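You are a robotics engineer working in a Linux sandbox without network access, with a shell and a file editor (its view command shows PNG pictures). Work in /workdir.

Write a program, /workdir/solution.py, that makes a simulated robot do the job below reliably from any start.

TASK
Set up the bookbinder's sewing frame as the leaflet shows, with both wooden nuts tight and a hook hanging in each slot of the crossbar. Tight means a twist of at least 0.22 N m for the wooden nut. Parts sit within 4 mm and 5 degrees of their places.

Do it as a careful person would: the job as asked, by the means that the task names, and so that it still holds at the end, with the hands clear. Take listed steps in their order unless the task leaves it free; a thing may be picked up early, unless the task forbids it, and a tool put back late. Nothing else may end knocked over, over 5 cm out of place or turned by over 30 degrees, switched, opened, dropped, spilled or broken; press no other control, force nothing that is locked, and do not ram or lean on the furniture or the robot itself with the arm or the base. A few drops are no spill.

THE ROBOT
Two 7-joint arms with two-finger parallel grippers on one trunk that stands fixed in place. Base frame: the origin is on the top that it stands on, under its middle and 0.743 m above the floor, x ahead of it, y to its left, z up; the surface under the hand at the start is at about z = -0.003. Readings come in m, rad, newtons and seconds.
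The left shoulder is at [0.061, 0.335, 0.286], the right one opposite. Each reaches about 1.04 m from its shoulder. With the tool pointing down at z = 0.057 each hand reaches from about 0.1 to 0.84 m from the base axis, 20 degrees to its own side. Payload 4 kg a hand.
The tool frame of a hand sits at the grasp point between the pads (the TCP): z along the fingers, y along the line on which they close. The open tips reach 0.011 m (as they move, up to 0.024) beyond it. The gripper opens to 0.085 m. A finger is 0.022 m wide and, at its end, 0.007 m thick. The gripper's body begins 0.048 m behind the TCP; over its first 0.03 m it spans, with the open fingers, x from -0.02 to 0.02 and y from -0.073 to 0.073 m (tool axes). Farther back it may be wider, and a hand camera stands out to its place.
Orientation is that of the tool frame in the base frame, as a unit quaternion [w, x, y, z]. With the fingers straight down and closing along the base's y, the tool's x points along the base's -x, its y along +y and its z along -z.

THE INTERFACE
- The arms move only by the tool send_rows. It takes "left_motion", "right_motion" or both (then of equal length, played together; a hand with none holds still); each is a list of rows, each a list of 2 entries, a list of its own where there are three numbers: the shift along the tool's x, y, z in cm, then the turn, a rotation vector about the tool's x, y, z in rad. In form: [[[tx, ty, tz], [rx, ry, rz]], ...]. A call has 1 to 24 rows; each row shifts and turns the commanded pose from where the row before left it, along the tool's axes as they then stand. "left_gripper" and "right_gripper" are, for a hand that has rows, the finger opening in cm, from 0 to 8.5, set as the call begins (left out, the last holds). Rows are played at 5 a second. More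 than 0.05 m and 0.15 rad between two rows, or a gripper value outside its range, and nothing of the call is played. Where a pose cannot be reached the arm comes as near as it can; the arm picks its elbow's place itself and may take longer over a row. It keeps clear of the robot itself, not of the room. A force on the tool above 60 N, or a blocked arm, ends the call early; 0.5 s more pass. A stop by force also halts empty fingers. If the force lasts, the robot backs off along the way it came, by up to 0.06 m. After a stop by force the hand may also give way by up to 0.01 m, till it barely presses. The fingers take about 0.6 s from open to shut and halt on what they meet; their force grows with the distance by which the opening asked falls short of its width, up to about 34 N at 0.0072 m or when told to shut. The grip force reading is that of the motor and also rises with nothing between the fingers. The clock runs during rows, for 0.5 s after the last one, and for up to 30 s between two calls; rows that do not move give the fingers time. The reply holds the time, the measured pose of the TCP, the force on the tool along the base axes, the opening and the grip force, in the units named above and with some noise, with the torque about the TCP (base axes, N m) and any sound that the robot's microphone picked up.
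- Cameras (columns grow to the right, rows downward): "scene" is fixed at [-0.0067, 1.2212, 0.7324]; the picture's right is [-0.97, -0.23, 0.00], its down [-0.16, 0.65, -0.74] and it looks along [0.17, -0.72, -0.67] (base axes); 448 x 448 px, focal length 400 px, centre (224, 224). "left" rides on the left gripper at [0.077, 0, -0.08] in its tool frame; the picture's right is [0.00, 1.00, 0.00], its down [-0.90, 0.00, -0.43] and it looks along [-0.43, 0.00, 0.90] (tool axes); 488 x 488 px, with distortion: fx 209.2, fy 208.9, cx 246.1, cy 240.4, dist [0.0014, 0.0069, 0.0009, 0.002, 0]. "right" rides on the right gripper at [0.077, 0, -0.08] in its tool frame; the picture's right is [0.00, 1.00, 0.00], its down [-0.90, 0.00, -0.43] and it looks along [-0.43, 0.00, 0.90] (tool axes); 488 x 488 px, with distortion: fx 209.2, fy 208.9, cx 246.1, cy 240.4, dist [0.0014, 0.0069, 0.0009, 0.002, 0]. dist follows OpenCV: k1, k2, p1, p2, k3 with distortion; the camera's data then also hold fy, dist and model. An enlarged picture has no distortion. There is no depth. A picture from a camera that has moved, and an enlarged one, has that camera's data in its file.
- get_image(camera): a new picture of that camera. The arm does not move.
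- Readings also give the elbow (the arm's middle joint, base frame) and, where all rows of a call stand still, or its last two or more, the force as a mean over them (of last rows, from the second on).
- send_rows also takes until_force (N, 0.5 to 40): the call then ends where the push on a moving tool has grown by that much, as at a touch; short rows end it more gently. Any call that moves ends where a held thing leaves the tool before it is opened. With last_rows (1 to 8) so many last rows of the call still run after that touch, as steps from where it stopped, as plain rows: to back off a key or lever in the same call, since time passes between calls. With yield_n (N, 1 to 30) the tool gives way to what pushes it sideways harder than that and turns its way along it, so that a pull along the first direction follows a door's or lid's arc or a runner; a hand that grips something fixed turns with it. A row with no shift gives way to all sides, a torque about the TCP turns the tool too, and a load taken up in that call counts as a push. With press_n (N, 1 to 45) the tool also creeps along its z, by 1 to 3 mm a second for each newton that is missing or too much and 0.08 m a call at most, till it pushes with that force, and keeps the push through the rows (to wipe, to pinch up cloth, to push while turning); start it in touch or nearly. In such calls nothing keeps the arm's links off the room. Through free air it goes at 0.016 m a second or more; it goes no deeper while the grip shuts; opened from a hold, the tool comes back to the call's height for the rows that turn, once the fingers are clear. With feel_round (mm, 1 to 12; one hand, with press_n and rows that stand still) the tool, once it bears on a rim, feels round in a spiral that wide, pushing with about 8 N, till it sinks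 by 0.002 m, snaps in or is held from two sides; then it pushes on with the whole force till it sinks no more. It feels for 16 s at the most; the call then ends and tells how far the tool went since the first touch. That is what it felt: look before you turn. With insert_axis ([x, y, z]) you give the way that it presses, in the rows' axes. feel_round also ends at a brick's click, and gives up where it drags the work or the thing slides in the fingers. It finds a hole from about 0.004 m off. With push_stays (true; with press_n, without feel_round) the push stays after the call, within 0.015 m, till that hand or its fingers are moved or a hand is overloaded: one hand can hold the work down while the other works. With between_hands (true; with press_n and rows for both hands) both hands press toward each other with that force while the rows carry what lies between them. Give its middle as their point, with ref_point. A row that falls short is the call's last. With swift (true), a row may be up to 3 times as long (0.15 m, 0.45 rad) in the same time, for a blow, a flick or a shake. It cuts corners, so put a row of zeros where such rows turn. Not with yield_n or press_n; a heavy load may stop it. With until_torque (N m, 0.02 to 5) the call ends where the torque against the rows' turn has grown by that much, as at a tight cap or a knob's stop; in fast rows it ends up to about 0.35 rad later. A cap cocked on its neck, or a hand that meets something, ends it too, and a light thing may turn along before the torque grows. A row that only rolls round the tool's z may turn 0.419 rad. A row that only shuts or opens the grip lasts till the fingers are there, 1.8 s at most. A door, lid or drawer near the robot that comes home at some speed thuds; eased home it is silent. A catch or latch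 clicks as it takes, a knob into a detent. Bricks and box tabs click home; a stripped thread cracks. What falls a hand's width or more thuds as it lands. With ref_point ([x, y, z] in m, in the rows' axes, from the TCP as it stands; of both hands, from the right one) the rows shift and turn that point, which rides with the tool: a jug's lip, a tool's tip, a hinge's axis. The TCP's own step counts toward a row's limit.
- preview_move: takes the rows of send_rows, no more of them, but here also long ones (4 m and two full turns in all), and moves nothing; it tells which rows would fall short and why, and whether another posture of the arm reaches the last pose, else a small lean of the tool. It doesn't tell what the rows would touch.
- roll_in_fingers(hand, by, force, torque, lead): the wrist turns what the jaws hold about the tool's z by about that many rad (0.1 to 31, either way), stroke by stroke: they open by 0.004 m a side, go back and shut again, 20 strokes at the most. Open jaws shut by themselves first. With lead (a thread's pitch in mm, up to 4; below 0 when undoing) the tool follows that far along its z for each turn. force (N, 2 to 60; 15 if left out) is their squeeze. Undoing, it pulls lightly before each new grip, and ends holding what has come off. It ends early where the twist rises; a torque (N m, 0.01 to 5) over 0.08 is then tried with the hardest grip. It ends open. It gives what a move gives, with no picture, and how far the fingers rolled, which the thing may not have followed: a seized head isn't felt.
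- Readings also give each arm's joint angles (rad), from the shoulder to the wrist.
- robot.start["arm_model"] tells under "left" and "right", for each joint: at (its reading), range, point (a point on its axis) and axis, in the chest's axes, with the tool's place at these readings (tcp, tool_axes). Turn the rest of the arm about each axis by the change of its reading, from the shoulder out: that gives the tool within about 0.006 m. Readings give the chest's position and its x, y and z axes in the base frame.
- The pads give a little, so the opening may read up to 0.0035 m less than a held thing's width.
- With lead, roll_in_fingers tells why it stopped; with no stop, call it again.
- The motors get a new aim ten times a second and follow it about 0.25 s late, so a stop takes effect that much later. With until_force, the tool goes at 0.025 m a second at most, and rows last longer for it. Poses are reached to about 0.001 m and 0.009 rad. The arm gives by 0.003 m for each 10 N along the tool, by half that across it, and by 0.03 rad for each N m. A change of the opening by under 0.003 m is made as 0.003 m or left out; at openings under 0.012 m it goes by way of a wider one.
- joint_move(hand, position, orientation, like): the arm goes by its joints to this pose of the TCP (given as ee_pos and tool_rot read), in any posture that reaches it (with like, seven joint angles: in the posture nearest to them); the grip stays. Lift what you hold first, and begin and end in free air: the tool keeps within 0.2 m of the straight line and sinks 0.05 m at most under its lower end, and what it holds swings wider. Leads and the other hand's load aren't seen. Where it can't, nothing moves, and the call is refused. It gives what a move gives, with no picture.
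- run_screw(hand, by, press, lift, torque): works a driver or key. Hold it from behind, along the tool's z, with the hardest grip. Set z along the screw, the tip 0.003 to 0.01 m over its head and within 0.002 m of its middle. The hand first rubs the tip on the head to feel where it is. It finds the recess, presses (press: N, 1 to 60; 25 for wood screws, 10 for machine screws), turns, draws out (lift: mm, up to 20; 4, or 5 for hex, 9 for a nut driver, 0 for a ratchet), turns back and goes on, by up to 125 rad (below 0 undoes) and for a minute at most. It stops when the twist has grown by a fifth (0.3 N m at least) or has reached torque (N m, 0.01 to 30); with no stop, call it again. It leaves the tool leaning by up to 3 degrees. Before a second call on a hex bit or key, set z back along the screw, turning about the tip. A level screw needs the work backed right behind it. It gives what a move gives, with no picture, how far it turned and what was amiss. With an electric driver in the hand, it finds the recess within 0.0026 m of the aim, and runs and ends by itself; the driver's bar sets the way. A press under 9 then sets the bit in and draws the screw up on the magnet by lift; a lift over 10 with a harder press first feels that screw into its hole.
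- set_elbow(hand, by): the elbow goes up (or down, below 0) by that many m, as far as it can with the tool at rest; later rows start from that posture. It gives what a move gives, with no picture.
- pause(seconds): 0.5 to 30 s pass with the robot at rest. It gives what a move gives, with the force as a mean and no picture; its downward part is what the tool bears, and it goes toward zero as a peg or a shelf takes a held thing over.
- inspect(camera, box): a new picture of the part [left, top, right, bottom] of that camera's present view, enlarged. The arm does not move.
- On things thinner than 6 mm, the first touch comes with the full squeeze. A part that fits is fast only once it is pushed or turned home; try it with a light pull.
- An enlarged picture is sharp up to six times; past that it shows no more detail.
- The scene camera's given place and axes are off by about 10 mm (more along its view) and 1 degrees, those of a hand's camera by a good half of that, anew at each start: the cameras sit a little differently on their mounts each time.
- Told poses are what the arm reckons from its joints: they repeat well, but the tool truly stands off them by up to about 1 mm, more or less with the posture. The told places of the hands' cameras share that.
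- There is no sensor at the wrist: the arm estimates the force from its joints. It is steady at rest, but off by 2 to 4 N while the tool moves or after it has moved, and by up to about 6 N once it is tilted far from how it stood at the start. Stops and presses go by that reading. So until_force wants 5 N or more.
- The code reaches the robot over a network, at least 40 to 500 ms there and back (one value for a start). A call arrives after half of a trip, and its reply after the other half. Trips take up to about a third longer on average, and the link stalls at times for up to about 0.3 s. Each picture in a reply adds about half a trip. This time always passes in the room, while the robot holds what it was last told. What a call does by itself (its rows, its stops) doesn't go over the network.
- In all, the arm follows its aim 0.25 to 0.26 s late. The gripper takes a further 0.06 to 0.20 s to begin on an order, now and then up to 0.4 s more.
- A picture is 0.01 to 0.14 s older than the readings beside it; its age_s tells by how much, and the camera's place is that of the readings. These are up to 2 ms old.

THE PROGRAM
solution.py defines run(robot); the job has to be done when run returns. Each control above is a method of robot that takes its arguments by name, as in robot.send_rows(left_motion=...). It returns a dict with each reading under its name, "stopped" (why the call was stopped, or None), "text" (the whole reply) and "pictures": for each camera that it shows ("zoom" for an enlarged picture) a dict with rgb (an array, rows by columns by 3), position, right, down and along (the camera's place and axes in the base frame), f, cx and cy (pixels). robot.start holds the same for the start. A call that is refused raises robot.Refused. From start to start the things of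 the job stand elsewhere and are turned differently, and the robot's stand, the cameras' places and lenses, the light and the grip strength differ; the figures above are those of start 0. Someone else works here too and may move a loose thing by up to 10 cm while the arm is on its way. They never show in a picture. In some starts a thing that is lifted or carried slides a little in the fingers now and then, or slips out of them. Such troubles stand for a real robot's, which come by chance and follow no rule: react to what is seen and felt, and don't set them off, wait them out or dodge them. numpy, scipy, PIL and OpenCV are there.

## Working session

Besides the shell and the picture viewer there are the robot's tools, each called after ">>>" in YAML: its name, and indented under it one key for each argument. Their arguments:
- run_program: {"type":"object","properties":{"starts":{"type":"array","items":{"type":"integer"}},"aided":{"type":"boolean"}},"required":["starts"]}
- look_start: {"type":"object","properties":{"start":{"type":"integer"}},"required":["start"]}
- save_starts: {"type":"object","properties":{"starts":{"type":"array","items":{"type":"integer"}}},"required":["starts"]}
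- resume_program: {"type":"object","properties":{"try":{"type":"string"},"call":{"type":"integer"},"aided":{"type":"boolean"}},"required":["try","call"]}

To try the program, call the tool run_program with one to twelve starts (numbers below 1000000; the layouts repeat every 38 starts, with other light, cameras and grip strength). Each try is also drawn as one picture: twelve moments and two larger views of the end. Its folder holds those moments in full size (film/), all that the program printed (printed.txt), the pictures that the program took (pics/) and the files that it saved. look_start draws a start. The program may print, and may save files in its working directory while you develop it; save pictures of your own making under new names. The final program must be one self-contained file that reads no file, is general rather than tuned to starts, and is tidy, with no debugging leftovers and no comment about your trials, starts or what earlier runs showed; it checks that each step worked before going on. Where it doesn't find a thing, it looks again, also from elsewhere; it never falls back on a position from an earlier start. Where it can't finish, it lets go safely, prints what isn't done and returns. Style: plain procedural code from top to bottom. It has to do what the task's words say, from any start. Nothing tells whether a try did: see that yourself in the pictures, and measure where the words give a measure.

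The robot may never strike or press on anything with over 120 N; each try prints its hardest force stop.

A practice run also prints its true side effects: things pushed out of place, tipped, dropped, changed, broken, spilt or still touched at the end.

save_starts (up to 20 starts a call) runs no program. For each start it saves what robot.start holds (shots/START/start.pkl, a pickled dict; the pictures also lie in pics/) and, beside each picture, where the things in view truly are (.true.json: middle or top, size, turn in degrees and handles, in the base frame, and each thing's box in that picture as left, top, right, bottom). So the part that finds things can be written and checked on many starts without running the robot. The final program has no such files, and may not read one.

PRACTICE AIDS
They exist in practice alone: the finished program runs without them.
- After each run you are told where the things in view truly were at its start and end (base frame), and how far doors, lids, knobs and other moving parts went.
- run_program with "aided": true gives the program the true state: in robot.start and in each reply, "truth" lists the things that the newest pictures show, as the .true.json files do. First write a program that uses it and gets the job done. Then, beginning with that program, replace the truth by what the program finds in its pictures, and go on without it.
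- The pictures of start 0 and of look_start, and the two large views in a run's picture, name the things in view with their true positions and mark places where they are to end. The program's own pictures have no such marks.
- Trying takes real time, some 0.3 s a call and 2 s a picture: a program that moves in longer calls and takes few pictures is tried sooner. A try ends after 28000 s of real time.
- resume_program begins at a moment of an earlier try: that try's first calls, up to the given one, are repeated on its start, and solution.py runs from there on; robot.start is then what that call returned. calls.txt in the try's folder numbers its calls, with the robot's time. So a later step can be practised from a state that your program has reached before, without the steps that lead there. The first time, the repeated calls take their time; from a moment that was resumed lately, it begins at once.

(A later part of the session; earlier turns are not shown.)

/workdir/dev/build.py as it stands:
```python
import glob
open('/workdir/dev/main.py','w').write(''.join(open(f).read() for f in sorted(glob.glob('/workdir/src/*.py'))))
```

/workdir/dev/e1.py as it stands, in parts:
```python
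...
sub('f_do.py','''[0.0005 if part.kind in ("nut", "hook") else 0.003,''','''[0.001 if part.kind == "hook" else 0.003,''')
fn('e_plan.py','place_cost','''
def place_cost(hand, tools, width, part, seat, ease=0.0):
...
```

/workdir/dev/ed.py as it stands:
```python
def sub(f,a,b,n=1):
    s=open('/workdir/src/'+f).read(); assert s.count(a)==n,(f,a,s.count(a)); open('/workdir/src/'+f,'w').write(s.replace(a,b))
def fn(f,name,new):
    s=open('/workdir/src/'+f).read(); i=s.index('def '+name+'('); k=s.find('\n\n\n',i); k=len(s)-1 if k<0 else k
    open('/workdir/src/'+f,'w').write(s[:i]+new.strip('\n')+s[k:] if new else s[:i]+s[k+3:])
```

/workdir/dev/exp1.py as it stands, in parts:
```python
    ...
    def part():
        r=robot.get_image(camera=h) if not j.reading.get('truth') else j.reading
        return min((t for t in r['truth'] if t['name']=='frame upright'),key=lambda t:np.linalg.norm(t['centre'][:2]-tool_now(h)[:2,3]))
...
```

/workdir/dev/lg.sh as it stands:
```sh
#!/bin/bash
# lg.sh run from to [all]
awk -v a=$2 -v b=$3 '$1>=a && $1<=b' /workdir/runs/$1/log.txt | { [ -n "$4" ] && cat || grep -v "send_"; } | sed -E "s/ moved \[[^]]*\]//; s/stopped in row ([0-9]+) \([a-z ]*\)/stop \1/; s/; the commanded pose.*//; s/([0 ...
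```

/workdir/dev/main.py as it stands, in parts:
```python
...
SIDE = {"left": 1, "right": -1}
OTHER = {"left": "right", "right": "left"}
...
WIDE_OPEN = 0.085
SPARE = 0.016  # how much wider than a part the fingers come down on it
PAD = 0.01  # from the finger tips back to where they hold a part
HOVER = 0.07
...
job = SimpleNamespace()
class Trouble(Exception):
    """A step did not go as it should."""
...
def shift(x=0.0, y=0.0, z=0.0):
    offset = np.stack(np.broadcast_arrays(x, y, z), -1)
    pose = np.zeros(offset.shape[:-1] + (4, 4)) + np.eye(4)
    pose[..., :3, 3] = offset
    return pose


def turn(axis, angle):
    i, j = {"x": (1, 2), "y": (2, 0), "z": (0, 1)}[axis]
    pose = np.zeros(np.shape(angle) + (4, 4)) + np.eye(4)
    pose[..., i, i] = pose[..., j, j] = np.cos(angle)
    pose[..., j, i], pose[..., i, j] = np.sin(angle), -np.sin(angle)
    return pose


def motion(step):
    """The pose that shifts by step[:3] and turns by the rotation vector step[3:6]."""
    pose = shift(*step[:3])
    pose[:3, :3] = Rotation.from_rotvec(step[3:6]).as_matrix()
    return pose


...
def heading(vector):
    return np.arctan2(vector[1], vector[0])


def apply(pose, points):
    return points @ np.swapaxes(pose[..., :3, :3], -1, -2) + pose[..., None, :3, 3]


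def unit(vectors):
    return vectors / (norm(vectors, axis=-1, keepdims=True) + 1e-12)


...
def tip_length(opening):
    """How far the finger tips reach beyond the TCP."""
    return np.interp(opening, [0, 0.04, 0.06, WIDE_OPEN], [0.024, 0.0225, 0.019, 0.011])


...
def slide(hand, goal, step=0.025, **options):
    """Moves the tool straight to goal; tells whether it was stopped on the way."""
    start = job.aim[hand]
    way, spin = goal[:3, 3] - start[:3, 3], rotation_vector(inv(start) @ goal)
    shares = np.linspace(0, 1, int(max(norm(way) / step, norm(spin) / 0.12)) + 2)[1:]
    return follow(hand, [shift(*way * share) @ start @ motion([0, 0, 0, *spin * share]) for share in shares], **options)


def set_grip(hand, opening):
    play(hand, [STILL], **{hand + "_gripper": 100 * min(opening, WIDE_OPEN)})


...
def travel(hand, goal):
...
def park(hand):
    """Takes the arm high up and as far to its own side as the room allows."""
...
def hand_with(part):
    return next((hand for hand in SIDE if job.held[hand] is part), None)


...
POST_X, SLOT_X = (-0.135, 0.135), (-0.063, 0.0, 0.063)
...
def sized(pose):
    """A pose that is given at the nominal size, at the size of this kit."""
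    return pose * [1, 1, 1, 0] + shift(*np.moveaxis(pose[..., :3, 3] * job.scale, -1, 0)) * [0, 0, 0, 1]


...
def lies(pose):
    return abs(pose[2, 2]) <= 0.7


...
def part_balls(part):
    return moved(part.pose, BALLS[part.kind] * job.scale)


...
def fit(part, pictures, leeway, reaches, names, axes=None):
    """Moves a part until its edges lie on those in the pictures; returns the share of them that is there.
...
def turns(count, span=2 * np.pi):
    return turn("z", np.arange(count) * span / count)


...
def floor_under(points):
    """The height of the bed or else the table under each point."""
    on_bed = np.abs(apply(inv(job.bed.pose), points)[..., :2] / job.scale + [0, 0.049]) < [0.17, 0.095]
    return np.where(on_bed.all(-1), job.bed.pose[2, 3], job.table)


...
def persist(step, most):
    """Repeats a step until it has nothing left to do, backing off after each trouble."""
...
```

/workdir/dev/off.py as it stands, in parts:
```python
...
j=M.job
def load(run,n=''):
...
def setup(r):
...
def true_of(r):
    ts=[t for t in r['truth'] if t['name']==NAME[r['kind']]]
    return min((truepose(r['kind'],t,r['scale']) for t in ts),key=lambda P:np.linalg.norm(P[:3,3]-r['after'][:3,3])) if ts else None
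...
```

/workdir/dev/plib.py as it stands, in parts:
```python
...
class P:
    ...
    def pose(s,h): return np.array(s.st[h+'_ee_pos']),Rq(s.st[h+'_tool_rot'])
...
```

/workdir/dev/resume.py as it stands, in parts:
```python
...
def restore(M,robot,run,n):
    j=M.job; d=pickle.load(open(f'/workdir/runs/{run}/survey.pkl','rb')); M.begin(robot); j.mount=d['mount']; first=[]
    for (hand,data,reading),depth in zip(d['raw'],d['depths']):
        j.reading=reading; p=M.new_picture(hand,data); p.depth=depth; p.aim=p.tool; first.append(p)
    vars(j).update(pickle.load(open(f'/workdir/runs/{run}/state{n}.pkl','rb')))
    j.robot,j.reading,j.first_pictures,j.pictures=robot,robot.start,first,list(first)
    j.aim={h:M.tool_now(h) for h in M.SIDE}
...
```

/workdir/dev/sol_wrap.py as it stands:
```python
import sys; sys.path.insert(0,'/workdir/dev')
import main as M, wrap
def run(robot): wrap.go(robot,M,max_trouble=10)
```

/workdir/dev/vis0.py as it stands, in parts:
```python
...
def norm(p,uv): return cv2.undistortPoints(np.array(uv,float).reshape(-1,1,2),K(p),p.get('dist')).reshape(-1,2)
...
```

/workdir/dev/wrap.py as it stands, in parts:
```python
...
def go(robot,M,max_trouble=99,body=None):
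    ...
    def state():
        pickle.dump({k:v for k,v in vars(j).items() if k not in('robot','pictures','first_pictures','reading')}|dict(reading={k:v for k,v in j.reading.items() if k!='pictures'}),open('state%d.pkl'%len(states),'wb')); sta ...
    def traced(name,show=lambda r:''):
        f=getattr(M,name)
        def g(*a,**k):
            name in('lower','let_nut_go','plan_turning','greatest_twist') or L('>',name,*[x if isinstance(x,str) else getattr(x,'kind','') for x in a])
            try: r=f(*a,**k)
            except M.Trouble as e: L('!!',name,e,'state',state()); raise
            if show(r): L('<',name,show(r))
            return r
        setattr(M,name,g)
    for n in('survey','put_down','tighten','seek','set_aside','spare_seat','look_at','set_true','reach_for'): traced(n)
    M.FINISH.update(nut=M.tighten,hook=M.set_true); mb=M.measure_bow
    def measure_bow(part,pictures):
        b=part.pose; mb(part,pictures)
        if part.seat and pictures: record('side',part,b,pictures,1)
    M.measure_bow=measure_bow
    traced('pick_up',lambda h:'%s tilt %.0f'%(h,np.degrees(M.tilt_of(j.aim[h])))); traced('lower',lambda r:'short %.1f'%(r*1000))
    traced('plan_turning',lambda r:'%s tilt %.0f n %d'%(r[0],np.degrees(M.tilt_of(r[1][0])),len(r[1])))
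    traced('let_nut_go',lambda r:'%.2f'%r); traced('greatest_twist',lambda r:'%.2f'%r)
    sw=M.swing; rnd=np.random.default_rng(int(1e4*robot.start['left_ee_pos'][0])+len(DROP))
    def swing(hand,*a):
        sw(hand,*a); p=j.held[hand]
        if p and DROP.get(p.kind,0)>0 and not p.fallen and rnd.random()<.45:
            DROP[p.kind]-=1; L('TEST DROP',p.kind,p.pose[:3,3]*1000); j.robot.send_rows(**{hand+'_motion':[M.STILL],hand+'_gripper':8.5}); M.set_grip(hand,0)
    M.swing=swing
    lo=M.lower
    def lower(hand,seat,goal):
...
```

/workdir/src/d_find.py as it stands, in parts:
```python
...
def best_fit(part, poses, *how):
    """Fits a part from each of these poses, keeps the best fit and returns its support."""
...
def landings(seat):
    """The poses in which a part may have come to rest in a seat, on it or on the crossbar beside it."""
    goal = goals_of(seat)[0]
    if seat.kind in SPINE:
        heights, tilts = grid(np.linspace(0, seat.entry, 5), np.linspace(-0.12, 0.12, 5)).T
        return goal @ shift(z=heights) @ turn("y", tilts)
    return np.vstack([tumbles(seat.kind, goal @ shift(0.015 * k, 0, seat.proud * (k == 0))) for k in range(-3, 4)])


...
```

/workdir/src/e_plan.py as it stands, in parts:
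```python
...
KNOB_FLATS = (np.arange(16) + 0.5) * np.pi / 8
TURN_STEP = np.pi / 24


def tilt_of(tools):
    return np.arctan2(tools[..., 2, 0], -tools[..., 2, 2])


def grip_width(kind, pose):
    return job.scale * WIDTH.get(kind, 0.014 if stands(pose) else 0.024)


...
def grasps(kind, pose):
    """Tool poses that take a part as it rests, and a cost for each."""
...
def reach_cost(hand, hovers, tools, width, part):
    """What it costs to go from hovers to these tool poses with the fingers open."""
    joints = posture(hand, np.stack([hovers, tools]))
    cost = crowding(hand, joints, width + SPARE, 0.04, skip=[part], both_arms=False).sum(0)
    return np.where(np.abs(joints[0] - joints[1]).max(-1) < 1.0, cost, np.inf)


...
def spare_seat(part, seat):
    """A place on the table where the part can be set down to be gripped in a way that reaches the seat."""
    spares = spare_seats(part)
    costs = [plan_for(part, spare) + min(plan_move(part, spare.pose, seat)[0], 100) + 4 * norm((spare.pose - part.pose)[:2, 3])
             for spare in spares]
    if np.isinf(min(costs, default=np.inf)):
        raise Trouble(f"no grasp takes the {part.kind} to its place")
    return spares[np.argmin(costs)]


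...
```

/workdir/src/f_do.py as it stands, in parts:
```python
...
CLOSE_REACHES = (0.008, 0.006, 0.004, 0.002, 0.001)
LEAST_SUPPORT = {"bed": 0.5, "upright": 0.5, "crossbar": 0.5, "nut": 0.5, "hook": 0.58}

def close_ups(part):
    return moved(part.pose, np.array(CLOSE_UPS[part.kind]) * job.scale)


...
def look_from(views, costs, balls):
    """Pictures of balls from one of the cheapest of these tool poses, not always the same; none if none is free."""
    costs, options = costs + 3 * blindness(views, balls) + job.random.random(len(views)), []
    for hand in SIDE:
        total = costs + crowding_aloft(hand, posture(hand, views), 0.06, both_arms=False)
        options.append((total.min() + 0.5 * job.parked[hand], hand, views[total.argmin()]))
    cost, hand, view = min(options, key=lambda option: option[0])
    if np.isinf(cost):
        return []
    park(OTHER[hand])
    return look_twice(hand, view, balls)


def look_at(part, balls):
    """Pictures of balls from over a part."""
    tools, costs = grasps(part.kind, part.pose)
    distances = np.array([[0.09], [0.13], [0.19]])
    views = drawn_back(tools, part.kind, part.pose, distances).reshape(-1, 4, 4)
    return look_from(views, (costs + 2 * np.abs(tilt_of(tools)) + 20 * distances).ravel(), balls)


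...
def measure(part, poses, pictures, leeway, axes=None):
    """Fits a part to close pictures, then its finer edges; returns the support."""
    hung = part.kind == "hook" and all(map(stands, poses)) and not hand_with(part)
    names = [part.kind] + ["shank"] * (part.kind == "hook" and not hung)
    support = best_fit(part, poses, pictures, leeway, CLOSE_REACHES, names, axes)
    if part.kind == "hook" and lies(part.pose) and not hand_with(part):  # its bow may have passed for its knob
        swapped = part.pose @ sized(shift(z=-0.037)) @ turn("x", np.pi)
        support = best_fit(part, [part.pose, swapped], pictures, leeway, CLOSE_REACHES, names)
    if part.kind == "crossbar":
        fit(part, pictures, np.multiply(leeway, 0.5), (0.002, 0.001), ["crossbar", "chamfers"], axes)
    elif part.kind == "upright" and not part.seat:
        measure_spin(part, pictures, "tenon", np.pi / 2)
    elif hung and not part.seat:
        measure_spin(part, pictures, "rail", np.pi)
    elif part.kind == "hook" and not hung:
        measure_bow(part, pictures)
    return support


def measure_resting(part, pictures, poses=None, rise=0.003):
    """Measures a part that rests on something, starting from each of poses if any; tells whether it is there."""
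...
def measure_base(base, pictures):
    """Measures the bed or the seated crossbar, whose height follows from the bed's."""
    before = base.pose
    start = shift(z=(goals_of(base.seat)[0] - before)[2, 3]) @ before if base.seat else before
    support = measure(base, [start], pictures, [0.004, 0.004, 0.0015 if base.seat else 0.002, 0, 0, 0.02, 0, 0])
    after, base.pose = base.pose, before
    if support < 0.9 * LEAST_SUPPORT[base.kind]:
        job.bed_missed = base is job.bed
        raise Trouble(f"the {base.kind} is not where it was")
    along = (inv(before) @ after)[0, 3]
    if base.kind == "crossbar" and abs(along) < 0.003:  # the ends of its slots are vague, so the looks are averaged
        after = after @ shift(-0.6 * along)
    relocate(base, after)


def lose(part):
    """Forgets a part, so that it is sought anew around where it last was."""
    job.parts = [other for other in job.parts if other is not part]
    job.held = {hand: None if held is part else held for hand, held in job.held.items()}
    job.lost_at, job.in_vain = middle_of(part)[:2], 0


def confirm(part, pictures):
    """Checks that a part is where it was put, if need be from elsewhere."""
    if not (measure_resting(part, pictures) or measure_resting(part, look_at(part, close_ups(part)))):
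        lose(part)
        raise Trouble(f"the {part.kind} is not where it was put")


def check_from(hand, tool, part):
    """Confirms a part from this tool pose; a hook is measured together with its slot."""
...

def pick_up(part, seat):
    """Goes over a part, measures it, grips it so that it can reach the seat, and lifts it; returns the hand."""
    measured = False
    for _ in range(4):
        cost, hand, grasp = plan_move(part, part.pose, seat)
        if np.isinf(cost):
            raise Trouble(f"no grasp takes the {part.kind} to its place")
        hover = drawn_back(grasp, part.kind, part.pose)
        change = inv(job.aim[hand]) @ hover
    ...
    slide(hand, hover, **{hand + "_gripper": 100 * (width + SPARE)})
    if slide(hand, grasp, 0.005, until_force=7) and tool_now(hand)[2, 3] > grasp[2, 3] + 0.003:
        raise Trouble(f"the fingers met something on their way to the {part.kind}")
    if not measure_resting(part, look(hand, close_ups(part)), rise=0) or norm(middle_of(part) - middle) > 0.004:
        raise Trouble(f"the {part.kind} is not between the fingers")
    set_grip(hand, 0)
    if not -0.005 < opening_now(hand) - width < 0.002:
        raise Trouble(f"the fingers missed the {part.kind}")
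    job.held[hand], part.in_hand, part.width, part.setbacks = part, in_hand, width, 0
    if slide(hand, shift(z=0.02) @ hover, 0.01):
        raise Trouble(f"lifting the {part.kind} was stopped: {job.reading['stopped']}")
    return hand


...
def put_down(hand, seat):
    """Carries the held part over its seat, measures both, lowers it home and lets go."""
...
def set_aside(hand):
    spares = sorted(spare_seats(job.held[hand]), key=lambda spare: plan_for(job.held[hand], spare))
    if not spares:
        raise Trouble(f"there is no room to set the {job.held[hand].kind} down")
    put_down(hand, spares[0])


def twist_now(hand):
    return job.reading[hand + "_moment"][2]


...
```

```bash
cd /workdir/dev; cat > e_tmp.py <<'E'
from ed import *
sub('e_plan.py','''    """A place on the table where the part can be set down to be gripped in a way that reaches the seat."""''',
'''    """A place on the table where the part can be set down to be gripped in a way that reaches the seat, if any."""''')
sub('e_plan.py','''    if np.isinf(min(costs, default=np.inf)):
        raise Trouble(f"no grasp takes the {part.kind} to its place")
    return spares[np.argmin(costs)]
''','''    return spares[np.argmin(costs)] if np.isfinite(min(costs, default=np.inf)) else None


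def plan_drag(part):
    """The cheapest way to drag a part to where it can be gripped: its cost, the hand, its pose on top and the shift."""
    picks, width, balls = grasps(part.kind, part.pose)[0], grip_width(part.kind, part.pose), part_balls(part)
    tools, options = shift(z=0.022) @ picks, []
    for direction in turn("z", heading(part.pose[:3, 2 * lies(part.pose)])) @ turns(16):
        ways = shift(*np.outer(direction[:3, 0], 0.02 * np.arange(10)))
        places = apply(ways, balls[:, :3])
        level = (floor_under(places) == floor_under(places[0])).all(1)
        scraping = np.where(level, 500 * np.maximum(balls[:, 3] - job.obstacles.query(places)[0], 0).max(1), np.inf)
        on_top, beside = ways[:, None] @ tools, ways[:, None] @ picks
        for hand in SIDE:
            dragging = reach_cost(hand, on_top @ shift(z=-HOVER), on_top, STRADDLE * width - SPARE, part)
            gripping = reach_cost(hand, beside @ shift(z=-HOVER), beside, width, part).min(1)
            costs = (np.maximum.accumulate(dragging + scraping[:, None]) + (gripping + 0.2 * np.arange(10))[:, None])[2:]
            far, k = np.unravel_index(costs.argmin(), costs.shape)
            options.append((costs.min(), hand, tools[k], ways[far + 2]))
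    return min(options, key=lambda option: option[0])
''')
sub('e_plan.py','''TURN_STEP = np.pi / 24
''','''TURN_STEP = np.pi / 24
STRADDLE = 0.6  # the opening with which the finger tips ride on a part, as a share of its width
''')
sub('f_do.py','''def twist_now(''','''def drag_out(part):
    """Sets the finger tips on a part that no grasp reaches, and drags it into the open."""
    confirm(part, look_at(part, close_ups(part)))
    cost, hand, tool, way = plan_drag(part)
    if np.isinf(cost):
        lose(part)
        raise Trouble(f"no hand gets at the {part.kind}")
    park(OTHER[hand])
    set_grip(hand, STRADDLE * grip_width(part.kind, part.pose))
    travel(hand, tool @ shift(z=-HOVER))
    if not any(slide(hand, shift(z=height) @ tool, 0.004, until_force=7) for height in (0.008, -0.02)):
        raise Trouble(f"the fingers missed the {part.kind}")
    start = shift(z=-0.002) @ job.aim[hand]
    slide(hand, start)
    slide(hand, way @ start, 0.005, until_force=20)
    part.pose = shift(*(job.aim[hand] - start)[:2, 3]) @ part.pose
    slide(hand, shift(z=0.01) @ job.aim[hand])
    slide(hand, job.aim[hand] @ shift(z=-HOVER), 0.015)
    set_grip(hand, WIDE_OPEN)
    check_from(hand, job.aim[hand], part)


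def twist_now(''')
sub('f_do.py','''        if np.isinf(cost):
            seat = spare_seat(part, seat)
        put_down(hand_with(part) or pick_up(part, seat), seat)
''','''        seat = seat if np.isfinite(cost) else spare_seat(part, seat)
        if seat:
            put_down(hand_with(part) or pick_up(part, seat), seat)
        elif held:
            set_aside(hand_with(part))
        else:
            drag_out(part)
''')
s=open('wrap.py').read()
s=s.replace("'set_true','reach_for')","'set_true','reach_for','drag_out')").replace("    traced('let_nut_go'","    traced('plan_drag',lambda r:'%.1f %s tilt %.0f way %s'%(r[0],r[1],np.degrees(M.tilt_of(r[2])),r[3][:2,3]*1000))\n    traced('let_nut_go'")
open('wrap.py','w').write(s)
E
python e_tmp.py; cat > t8.py <<'E'
from off import *
for run,n in [a.split(':') for a in sys.argv[1:]]:
    state(run,n); part=[p for p in j.parts if p.fallen and not p.seat][-1]; t=time.time(); r=M.plan_drag(part)
    print(run,r[:2],M.tilt_of(r[2]),j.bed.pose[:3,:3].T@r[3][:3,3],'%.0f s'%(time.time()-t))
E
python t8.py 041_start165:1 041_start166:11 030_start13:10; for a in "041_start165 667.5" "041_start166 2882.8" "030_start13 2169.3"; do set -- $a; awk -v t=$2 '$2<=t+1.5' ../runs/$1/calls.txt | tail -3 | tr '\n' ';'; echo; done; grep -h " rest upright" ../runs/0[34]*/log.txt | python -c "
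import sys,re,numpy as np
A=np.array([[float(m[1]),np.linalg.norm(list(map(float,m[2].split())))] for l in sys.stdin for m in [re.search(r'sup ([\d.]+) .* err \[(.*?)\]',l)] if m])
print('true',np.sort(A[A[:,1]<5,0])[:12],(A[:,1]<5).sum()); print('false',np.sort(A[A[:,1]>=5,0])[::-1][:20])"
```

```text
041_start165 (8.621219327986582, 'left') -0.3 [ 0.0049 -0.1199  0.    ] 8 s
041_start166 (inf, 'left') -0.9 [-0.0398  0.0042  0.    ] 5 s
030_start13 (4.754698949906399, 'right') -0.9 [ 0.0229 -0.0555  0.    ] 5 s
287 667.8 s get_image;288 668.3 s inspect;289 668.8 s inspect;
1513 2882.8 s pause;1514 2882.9 s get_image;1515 2883.0 s inspect;
1105 2167.6 s send_rows;1106 2168.4 s send_rows;1107 2169.3 s send_rows;
true [0.69 0.73 0.74 0.74 0.75 0.75 0.75 0.76 0.76 0.76 0.76 0.76] 322
false [0.89 0.86 0.55 0.53 0.51 0.5  0.49 0.48 0.48 0.47 0.43 0.42 0.42 0.39
 0.38 0.37 0.36 0.36 0.34 0.34]
```

```bash
cd /workdir/dev; for k in "held upright" "rest crossbar" "held crossbar" "rest nut" "held nut" "rest hook" "held hook"; do echo $k; grep -h " $k" ../runs/0[34]*/log.txt | python -c "
import sys,re,numpy as np
np.set_printoptions(linewidth=200)
A=np.array([[float(m[1]),np.linalg.norm(list(map(float,m[2].split())))] for l in sys.stdin for m in [re.search(r'sup ([\d.]+) .* err \[(.*?)\]',l)] if m])
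print('  true',np.sort(A[A[:,1]<5,0])[:12],(A[:,1]<5).sum()); print('  false',np.sort(A[A[:,1]>=5,0])[::-1][:14])"; done; grep -v "send_\|NUT" ../runs/041_start166/log.txt | grep -A42 "TEST DROP crossbar" | sed -E "s/ moved \[[^]]*\]//; s/  +/ /g" | grep -v suspect | cut -c1-120
cat > ../solution.py <<'E'
import sys; sys.path.insert(0,'/workdir/dev')
import main as M, wrap, resume, numpy as np
def body(robot,L,truth,recs,record):
    resume.restore(M,robot,*(('041_start165',1) if robot.start['time']<1000 else ('030_start13',10))); M.persist(M.next_step,4)
def run(robot): wrap.go(robot,M,max_trouble=10,body=body)
E
```

```text
held upright
  true [0.69 0.72 0.73 0.75 0.75 0.75 0.76 0.76 0.76 0.77 0.77 0.77] 103
  false [0.84 0.77]
rest crossbar
  true [0.71 0.73 0.73 0.74 0.75 0.75 0.76 0.76 0.76 0.77 0.77 0.78] 160
  false [0.79 0.73 0.7  0.64 0.41 0.41 0.35 0.29 0.29 0.26 0.24 0.2  0.14 0.12]
held crossbar
  true [0.4  0.4  0.4  0.46 0.72 0.72 0.74 0.75 0.75 0.76 0.76 0.78] 51
  false [0.79 0.69]
rest nut
  true [0.46 0.47 0.49 0.49 0.5  0.5  0.52 0.52 0.53 0.54 0.55 0.55] 623
  false [0.78 0.75 0.69 0.68 0.43 0.4  0.39 0.36 0.36 0.35 0.31 0.23 0.23 0.19]
held nut
  true [0.52 0.53 0.53 0.56 0.56 0.57 0.58 0.59 0.62 0.63 0.63 0.63] 100
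  false [0.74 0.69 0.46 0.46 0.46 0.45]
rest hook
  true [0.   0.   0.63 0.66 0.67 0.68 0.68 0.68 0.68 0.69 0.69 0.69] 837
  false [0.78 0.58 0.58 0.57 0.55 0.55 0.54 0.54 0.54 0.53 0.53 0.53 0.52 0.52]
held hook
  true [0.6  0.61 0.61 0.68 0.69 0.69 0.7  0.72 0.72 0.73 0.74 0.75] 280
  false [0.94 0.94 0.89 0.87 0.8  0.72 0.47]
 544.2 TEST DROP crossbar [488.8 281.6 263.2]
 544.2 !! put_down test drop of the crossbar state 1
 549.9 > seek crossbar
 549.9 > survey 
 671.9 > look_at crossbar 
 696.2 rest crossbar sup 0.35 at [498. 291. 233.] err [ 60.8 -71.4 188.7] yaw 1.1 tilt 6.2/0
 696.2 > look_at crossbar 
 707.1 rest crossbar sup 0.41 at [394. 346. 49.] err [-43.4 -15.9 4.8] yaw -0.3 tilt 0.1/0
 707.1 > look_at crossbar 
 727.5 rest crossbar sup 0.70 at [393. 313. 45.] err [-44. -49. 1.1] yaw -0.5 tilt 0.8/0
 727.5 > pick_up crossbar crossbar
 750.9 rest crossbar sup 0.64 at [393. 315. 46.] err [-43.7 -47.4 2. ] yaw -0.1 tilt 0.0/0
 758.0 rest crossbar sup 0.73 at [393. 315. 46.] err [-43.6 -47.2 2. ] yaw -0.1 tilt 0.0/0
 762.3 < pick_up left tilt 9
 762.3 > put_down left crossbar
 771.9 held crossbar sup 0.69 at [492. 288. 291.] err [-42.8 -50.1 2.3] yaw -0.0 tilt 0.4/0
 771.9 base bed sup 0.93 at [455. 321. 20.] err [-0.2 -0.6 4.2] yaw 0.2 tilt 0.0/0
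 782.7 < lower short -1.9
 792.6 rest crossbar sup 0.29 at [500. 286. 206.] err [-46.1 -64. 35.7] yaw -0.5 tilt 0.0/51
 792.6 > look_at crossbar 
 807.8 rest crossbar sup 0.24 at [497. 286. 206.] err [-49.4 -63.9 35.8] yaw -0.7 tilt 0.0/51
 807.8 !! put_down the crossbar is not where it was put state 2
 811.3 > seek crossbar
 811.3 > survey 
 923.7 > look_at crossbar 
 950.3 rest crossbar sup 0.29 at [494. 285. 214.] err [-52.5 -64.8 43.8] yaw -0.2 tilt 3.2/51
 950.3 > look_at crossbar 
 961.1 rest crossbar sup 0.73 at [545. 349. 170.] err [-0.5 -1.1 0.3] yaw -0.3 tilt 50.7/51
 961.1 > pick_up crossbar crossbar
 988.1 rest crossbar sup 0.88 at [545. 350. 171.] err [-0.7 -0.1 0.7] yaw -0.1 tilt 50.8/51
 994.4 rest crossbar sup 0.89 at [546. 350. 171.] err [-0.5 -0.3 0.7] yaw -0.1 tilt 51.2/51
 998.7 < pick_up left tilt 52
 998.7 > put_down left crossbar
1011.5 held crossbar sup 0.40 at [494. 289. 294.] err [0.3 1.4 1.7] yaw 3.1 tilt 11.8/1
1011.5 !! put_down the crossbar is not to be seen in the fingers state 3
1016.1 > put_down left crossbar
1024.2 held crossbar sup 0.40 at [492. 287. 291.] err [-1.7 -0.9 -0.7] yaw 3.0 tilt 11.0/1
```

>>> resume_program:
  try: "041_start165"
  call: 289
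  aided: true

```text
start 165: the program ran to its end; ended at 1063 s after 191 calls; force stops 0; side effects: none; picture: runs/042_start165/film.png
truly, at the start (base frame, m): sewing frame bed middle [0.312, -0.146, 0.012], turned -179.0 degrees; frame upright middle [0.086, 0.213, 0.011], turned 90.0 degrees; frame upright middle [0.389, 0.294, 0.099], turned -166.0 degrees; crossbar middle [0.329, 0.069, 0.005], turned 28.0 degrees; tape hook middle [0.269, -0.349, 0.05], turned -72.0 degrees; tape hook middle [0.286, -0.4, 0.05], turned -72.0 degrees; tape hook middle [0.302, -0.451, 0.05], turned -72.0 degrees; wooden nut middle [0.102, 0.133, 0.007], turned 10.0 degrees; wooden nut middle [0.337, 0.43, 0.007], turned -165.0 degrees; leaflet middle [0.616, 0.014, 0.135], turned -91.0 degrees; hook stand middle [0.286, -0.4, 0.032], turned -72.0 degrees; upright stand middle [0.247, 0.262, 0.011], turned -90.0 degrees; book middle [0.605, 0.352, 0.034], turned -90.0 degrees; book middle [0.605, 0.352, 0.008], turned -94.0 degrees; letter o type middle [0.322, -0.549, 0.012], turned -91.0 degrees
truly, at the end (base frame, m): sewing frame bed middle [0.312, -0.145, 0.012], turned -178.0 degrees; frame upright middle [0.446, -0.191, 0.107], turned -178.0 degrees; frame upright middle [0.181, -0.198, 0.107], turned 91.0 degrees; crossbar middle [0.329, 0.069, 0.005], turned 28.0 degrees; tape hook middle [0.269, -0.349, 0.05], turned -72.0 degrees; tape hook middle [0.286, -0.4, 0.05], turned -72.0 degrees; tape hook middle [0.302, -0.451, 0.05], turned -72.0 degrees; wooden nut middle [0.102, 0.133, 0.007], turned 10.0 degrees; wooden nut middle [0.337, 0.43, 0.007], turned -165.0 degrees; hook stand middle [0.286, -0.4, 0.032], turned -72.0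 degrees; letter a type middle [0.272, -0.548, 0.012], turned -91.0 degrees
Trouble: the upright is not where it was put
```

>>> resume_program:
  try: "030_start13"
  call: 1107
  aided: true

```text
start 13: the program ran to its end; ended at 2868 s after 257 calls; force stops 0; side effects: none; picture: runs/043_start13/film.png
truly, at the start (base frame, m): sewing frame bed middle [0.312, -0.146, 0.012], turned -179.0 degrees; frame upright middle [0.086, 0.213, 0.011], turned 90.0 degrees; frame upright middle [0.389, 0.294, 0.099], turned -166.0 degrees; crossbar middle [0.329, 0.069, 0.005], turned 28.0 degrees; tape hook middle [0.269, -0.349, 0.05], turned -72.0 degrees; tape hook middle [0.286, -0.4, 0.05], turned -72.0 degrees; tape hook middle [0.302, -0.451, 0.05], turned -72.0 degrees; wooden nut middle [0.102, 0.133, 0.007], turned 10.0 degrees; wooden nut middle [0.337, 0.43, 0.007], turned -165.0 degrees; leaflet middle [0.616, 0.014, 0.135], turned -91.0 degrees; hook stand middle [0.286, -0.4, 0.032], turned -72.0 degrees; upright stand middle [0.247, 0.262, 0.011], turned -90.0 degrees; book middle [0.605, 0.352, 0.034], turned -90.0 degrees; book middle [0.605, 0.352, 0.008], turned -94.0 degrees; letter o type middle [0.322, -0.549, 0.012], turned -91.0 degrees
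truly, at the end (base frame, m): sewing frame bed middle [0.312, -0.145, 0.012], turned -179.0 degrees; frame upright middle [0.18, -0.196, 0.107], turned -179.0 degrees; frame upright middle [0.445, -0.192, 0.107], turned -179.0 degrees; crossbar middle [0.313, -0.194, 0.185], turned 1.0 degrees; tape hook middle [0.424, 0.03, 0.003], turned 63.0 degrees; tape hook middle [0.376, -0.194, 0.176], turned -179.0 degrees; tape hook middle [0.251, -0.196, 0.176], turned 7.0 degrees; wooden nut middle [0.445, -0.192, 0.208], turned 93.0 degrees; wooden nut middle [0.18, -0.196, 0.208], turned 173.0 degrees; leaflet middle [0.616, 0.014, 0.135], turned -91.0 degrees; upright stand middle [0.247, 0.262, 0.011], turned -90.0 degrees; book middle [0.605, 0.352, 0.034], turned -90.0 degrees; book middle [0.605, 0.352, 0.008], turned -94.0 degrees
Trouble: the hook is not where it was put
Trouble: one hook is not to be seen
```

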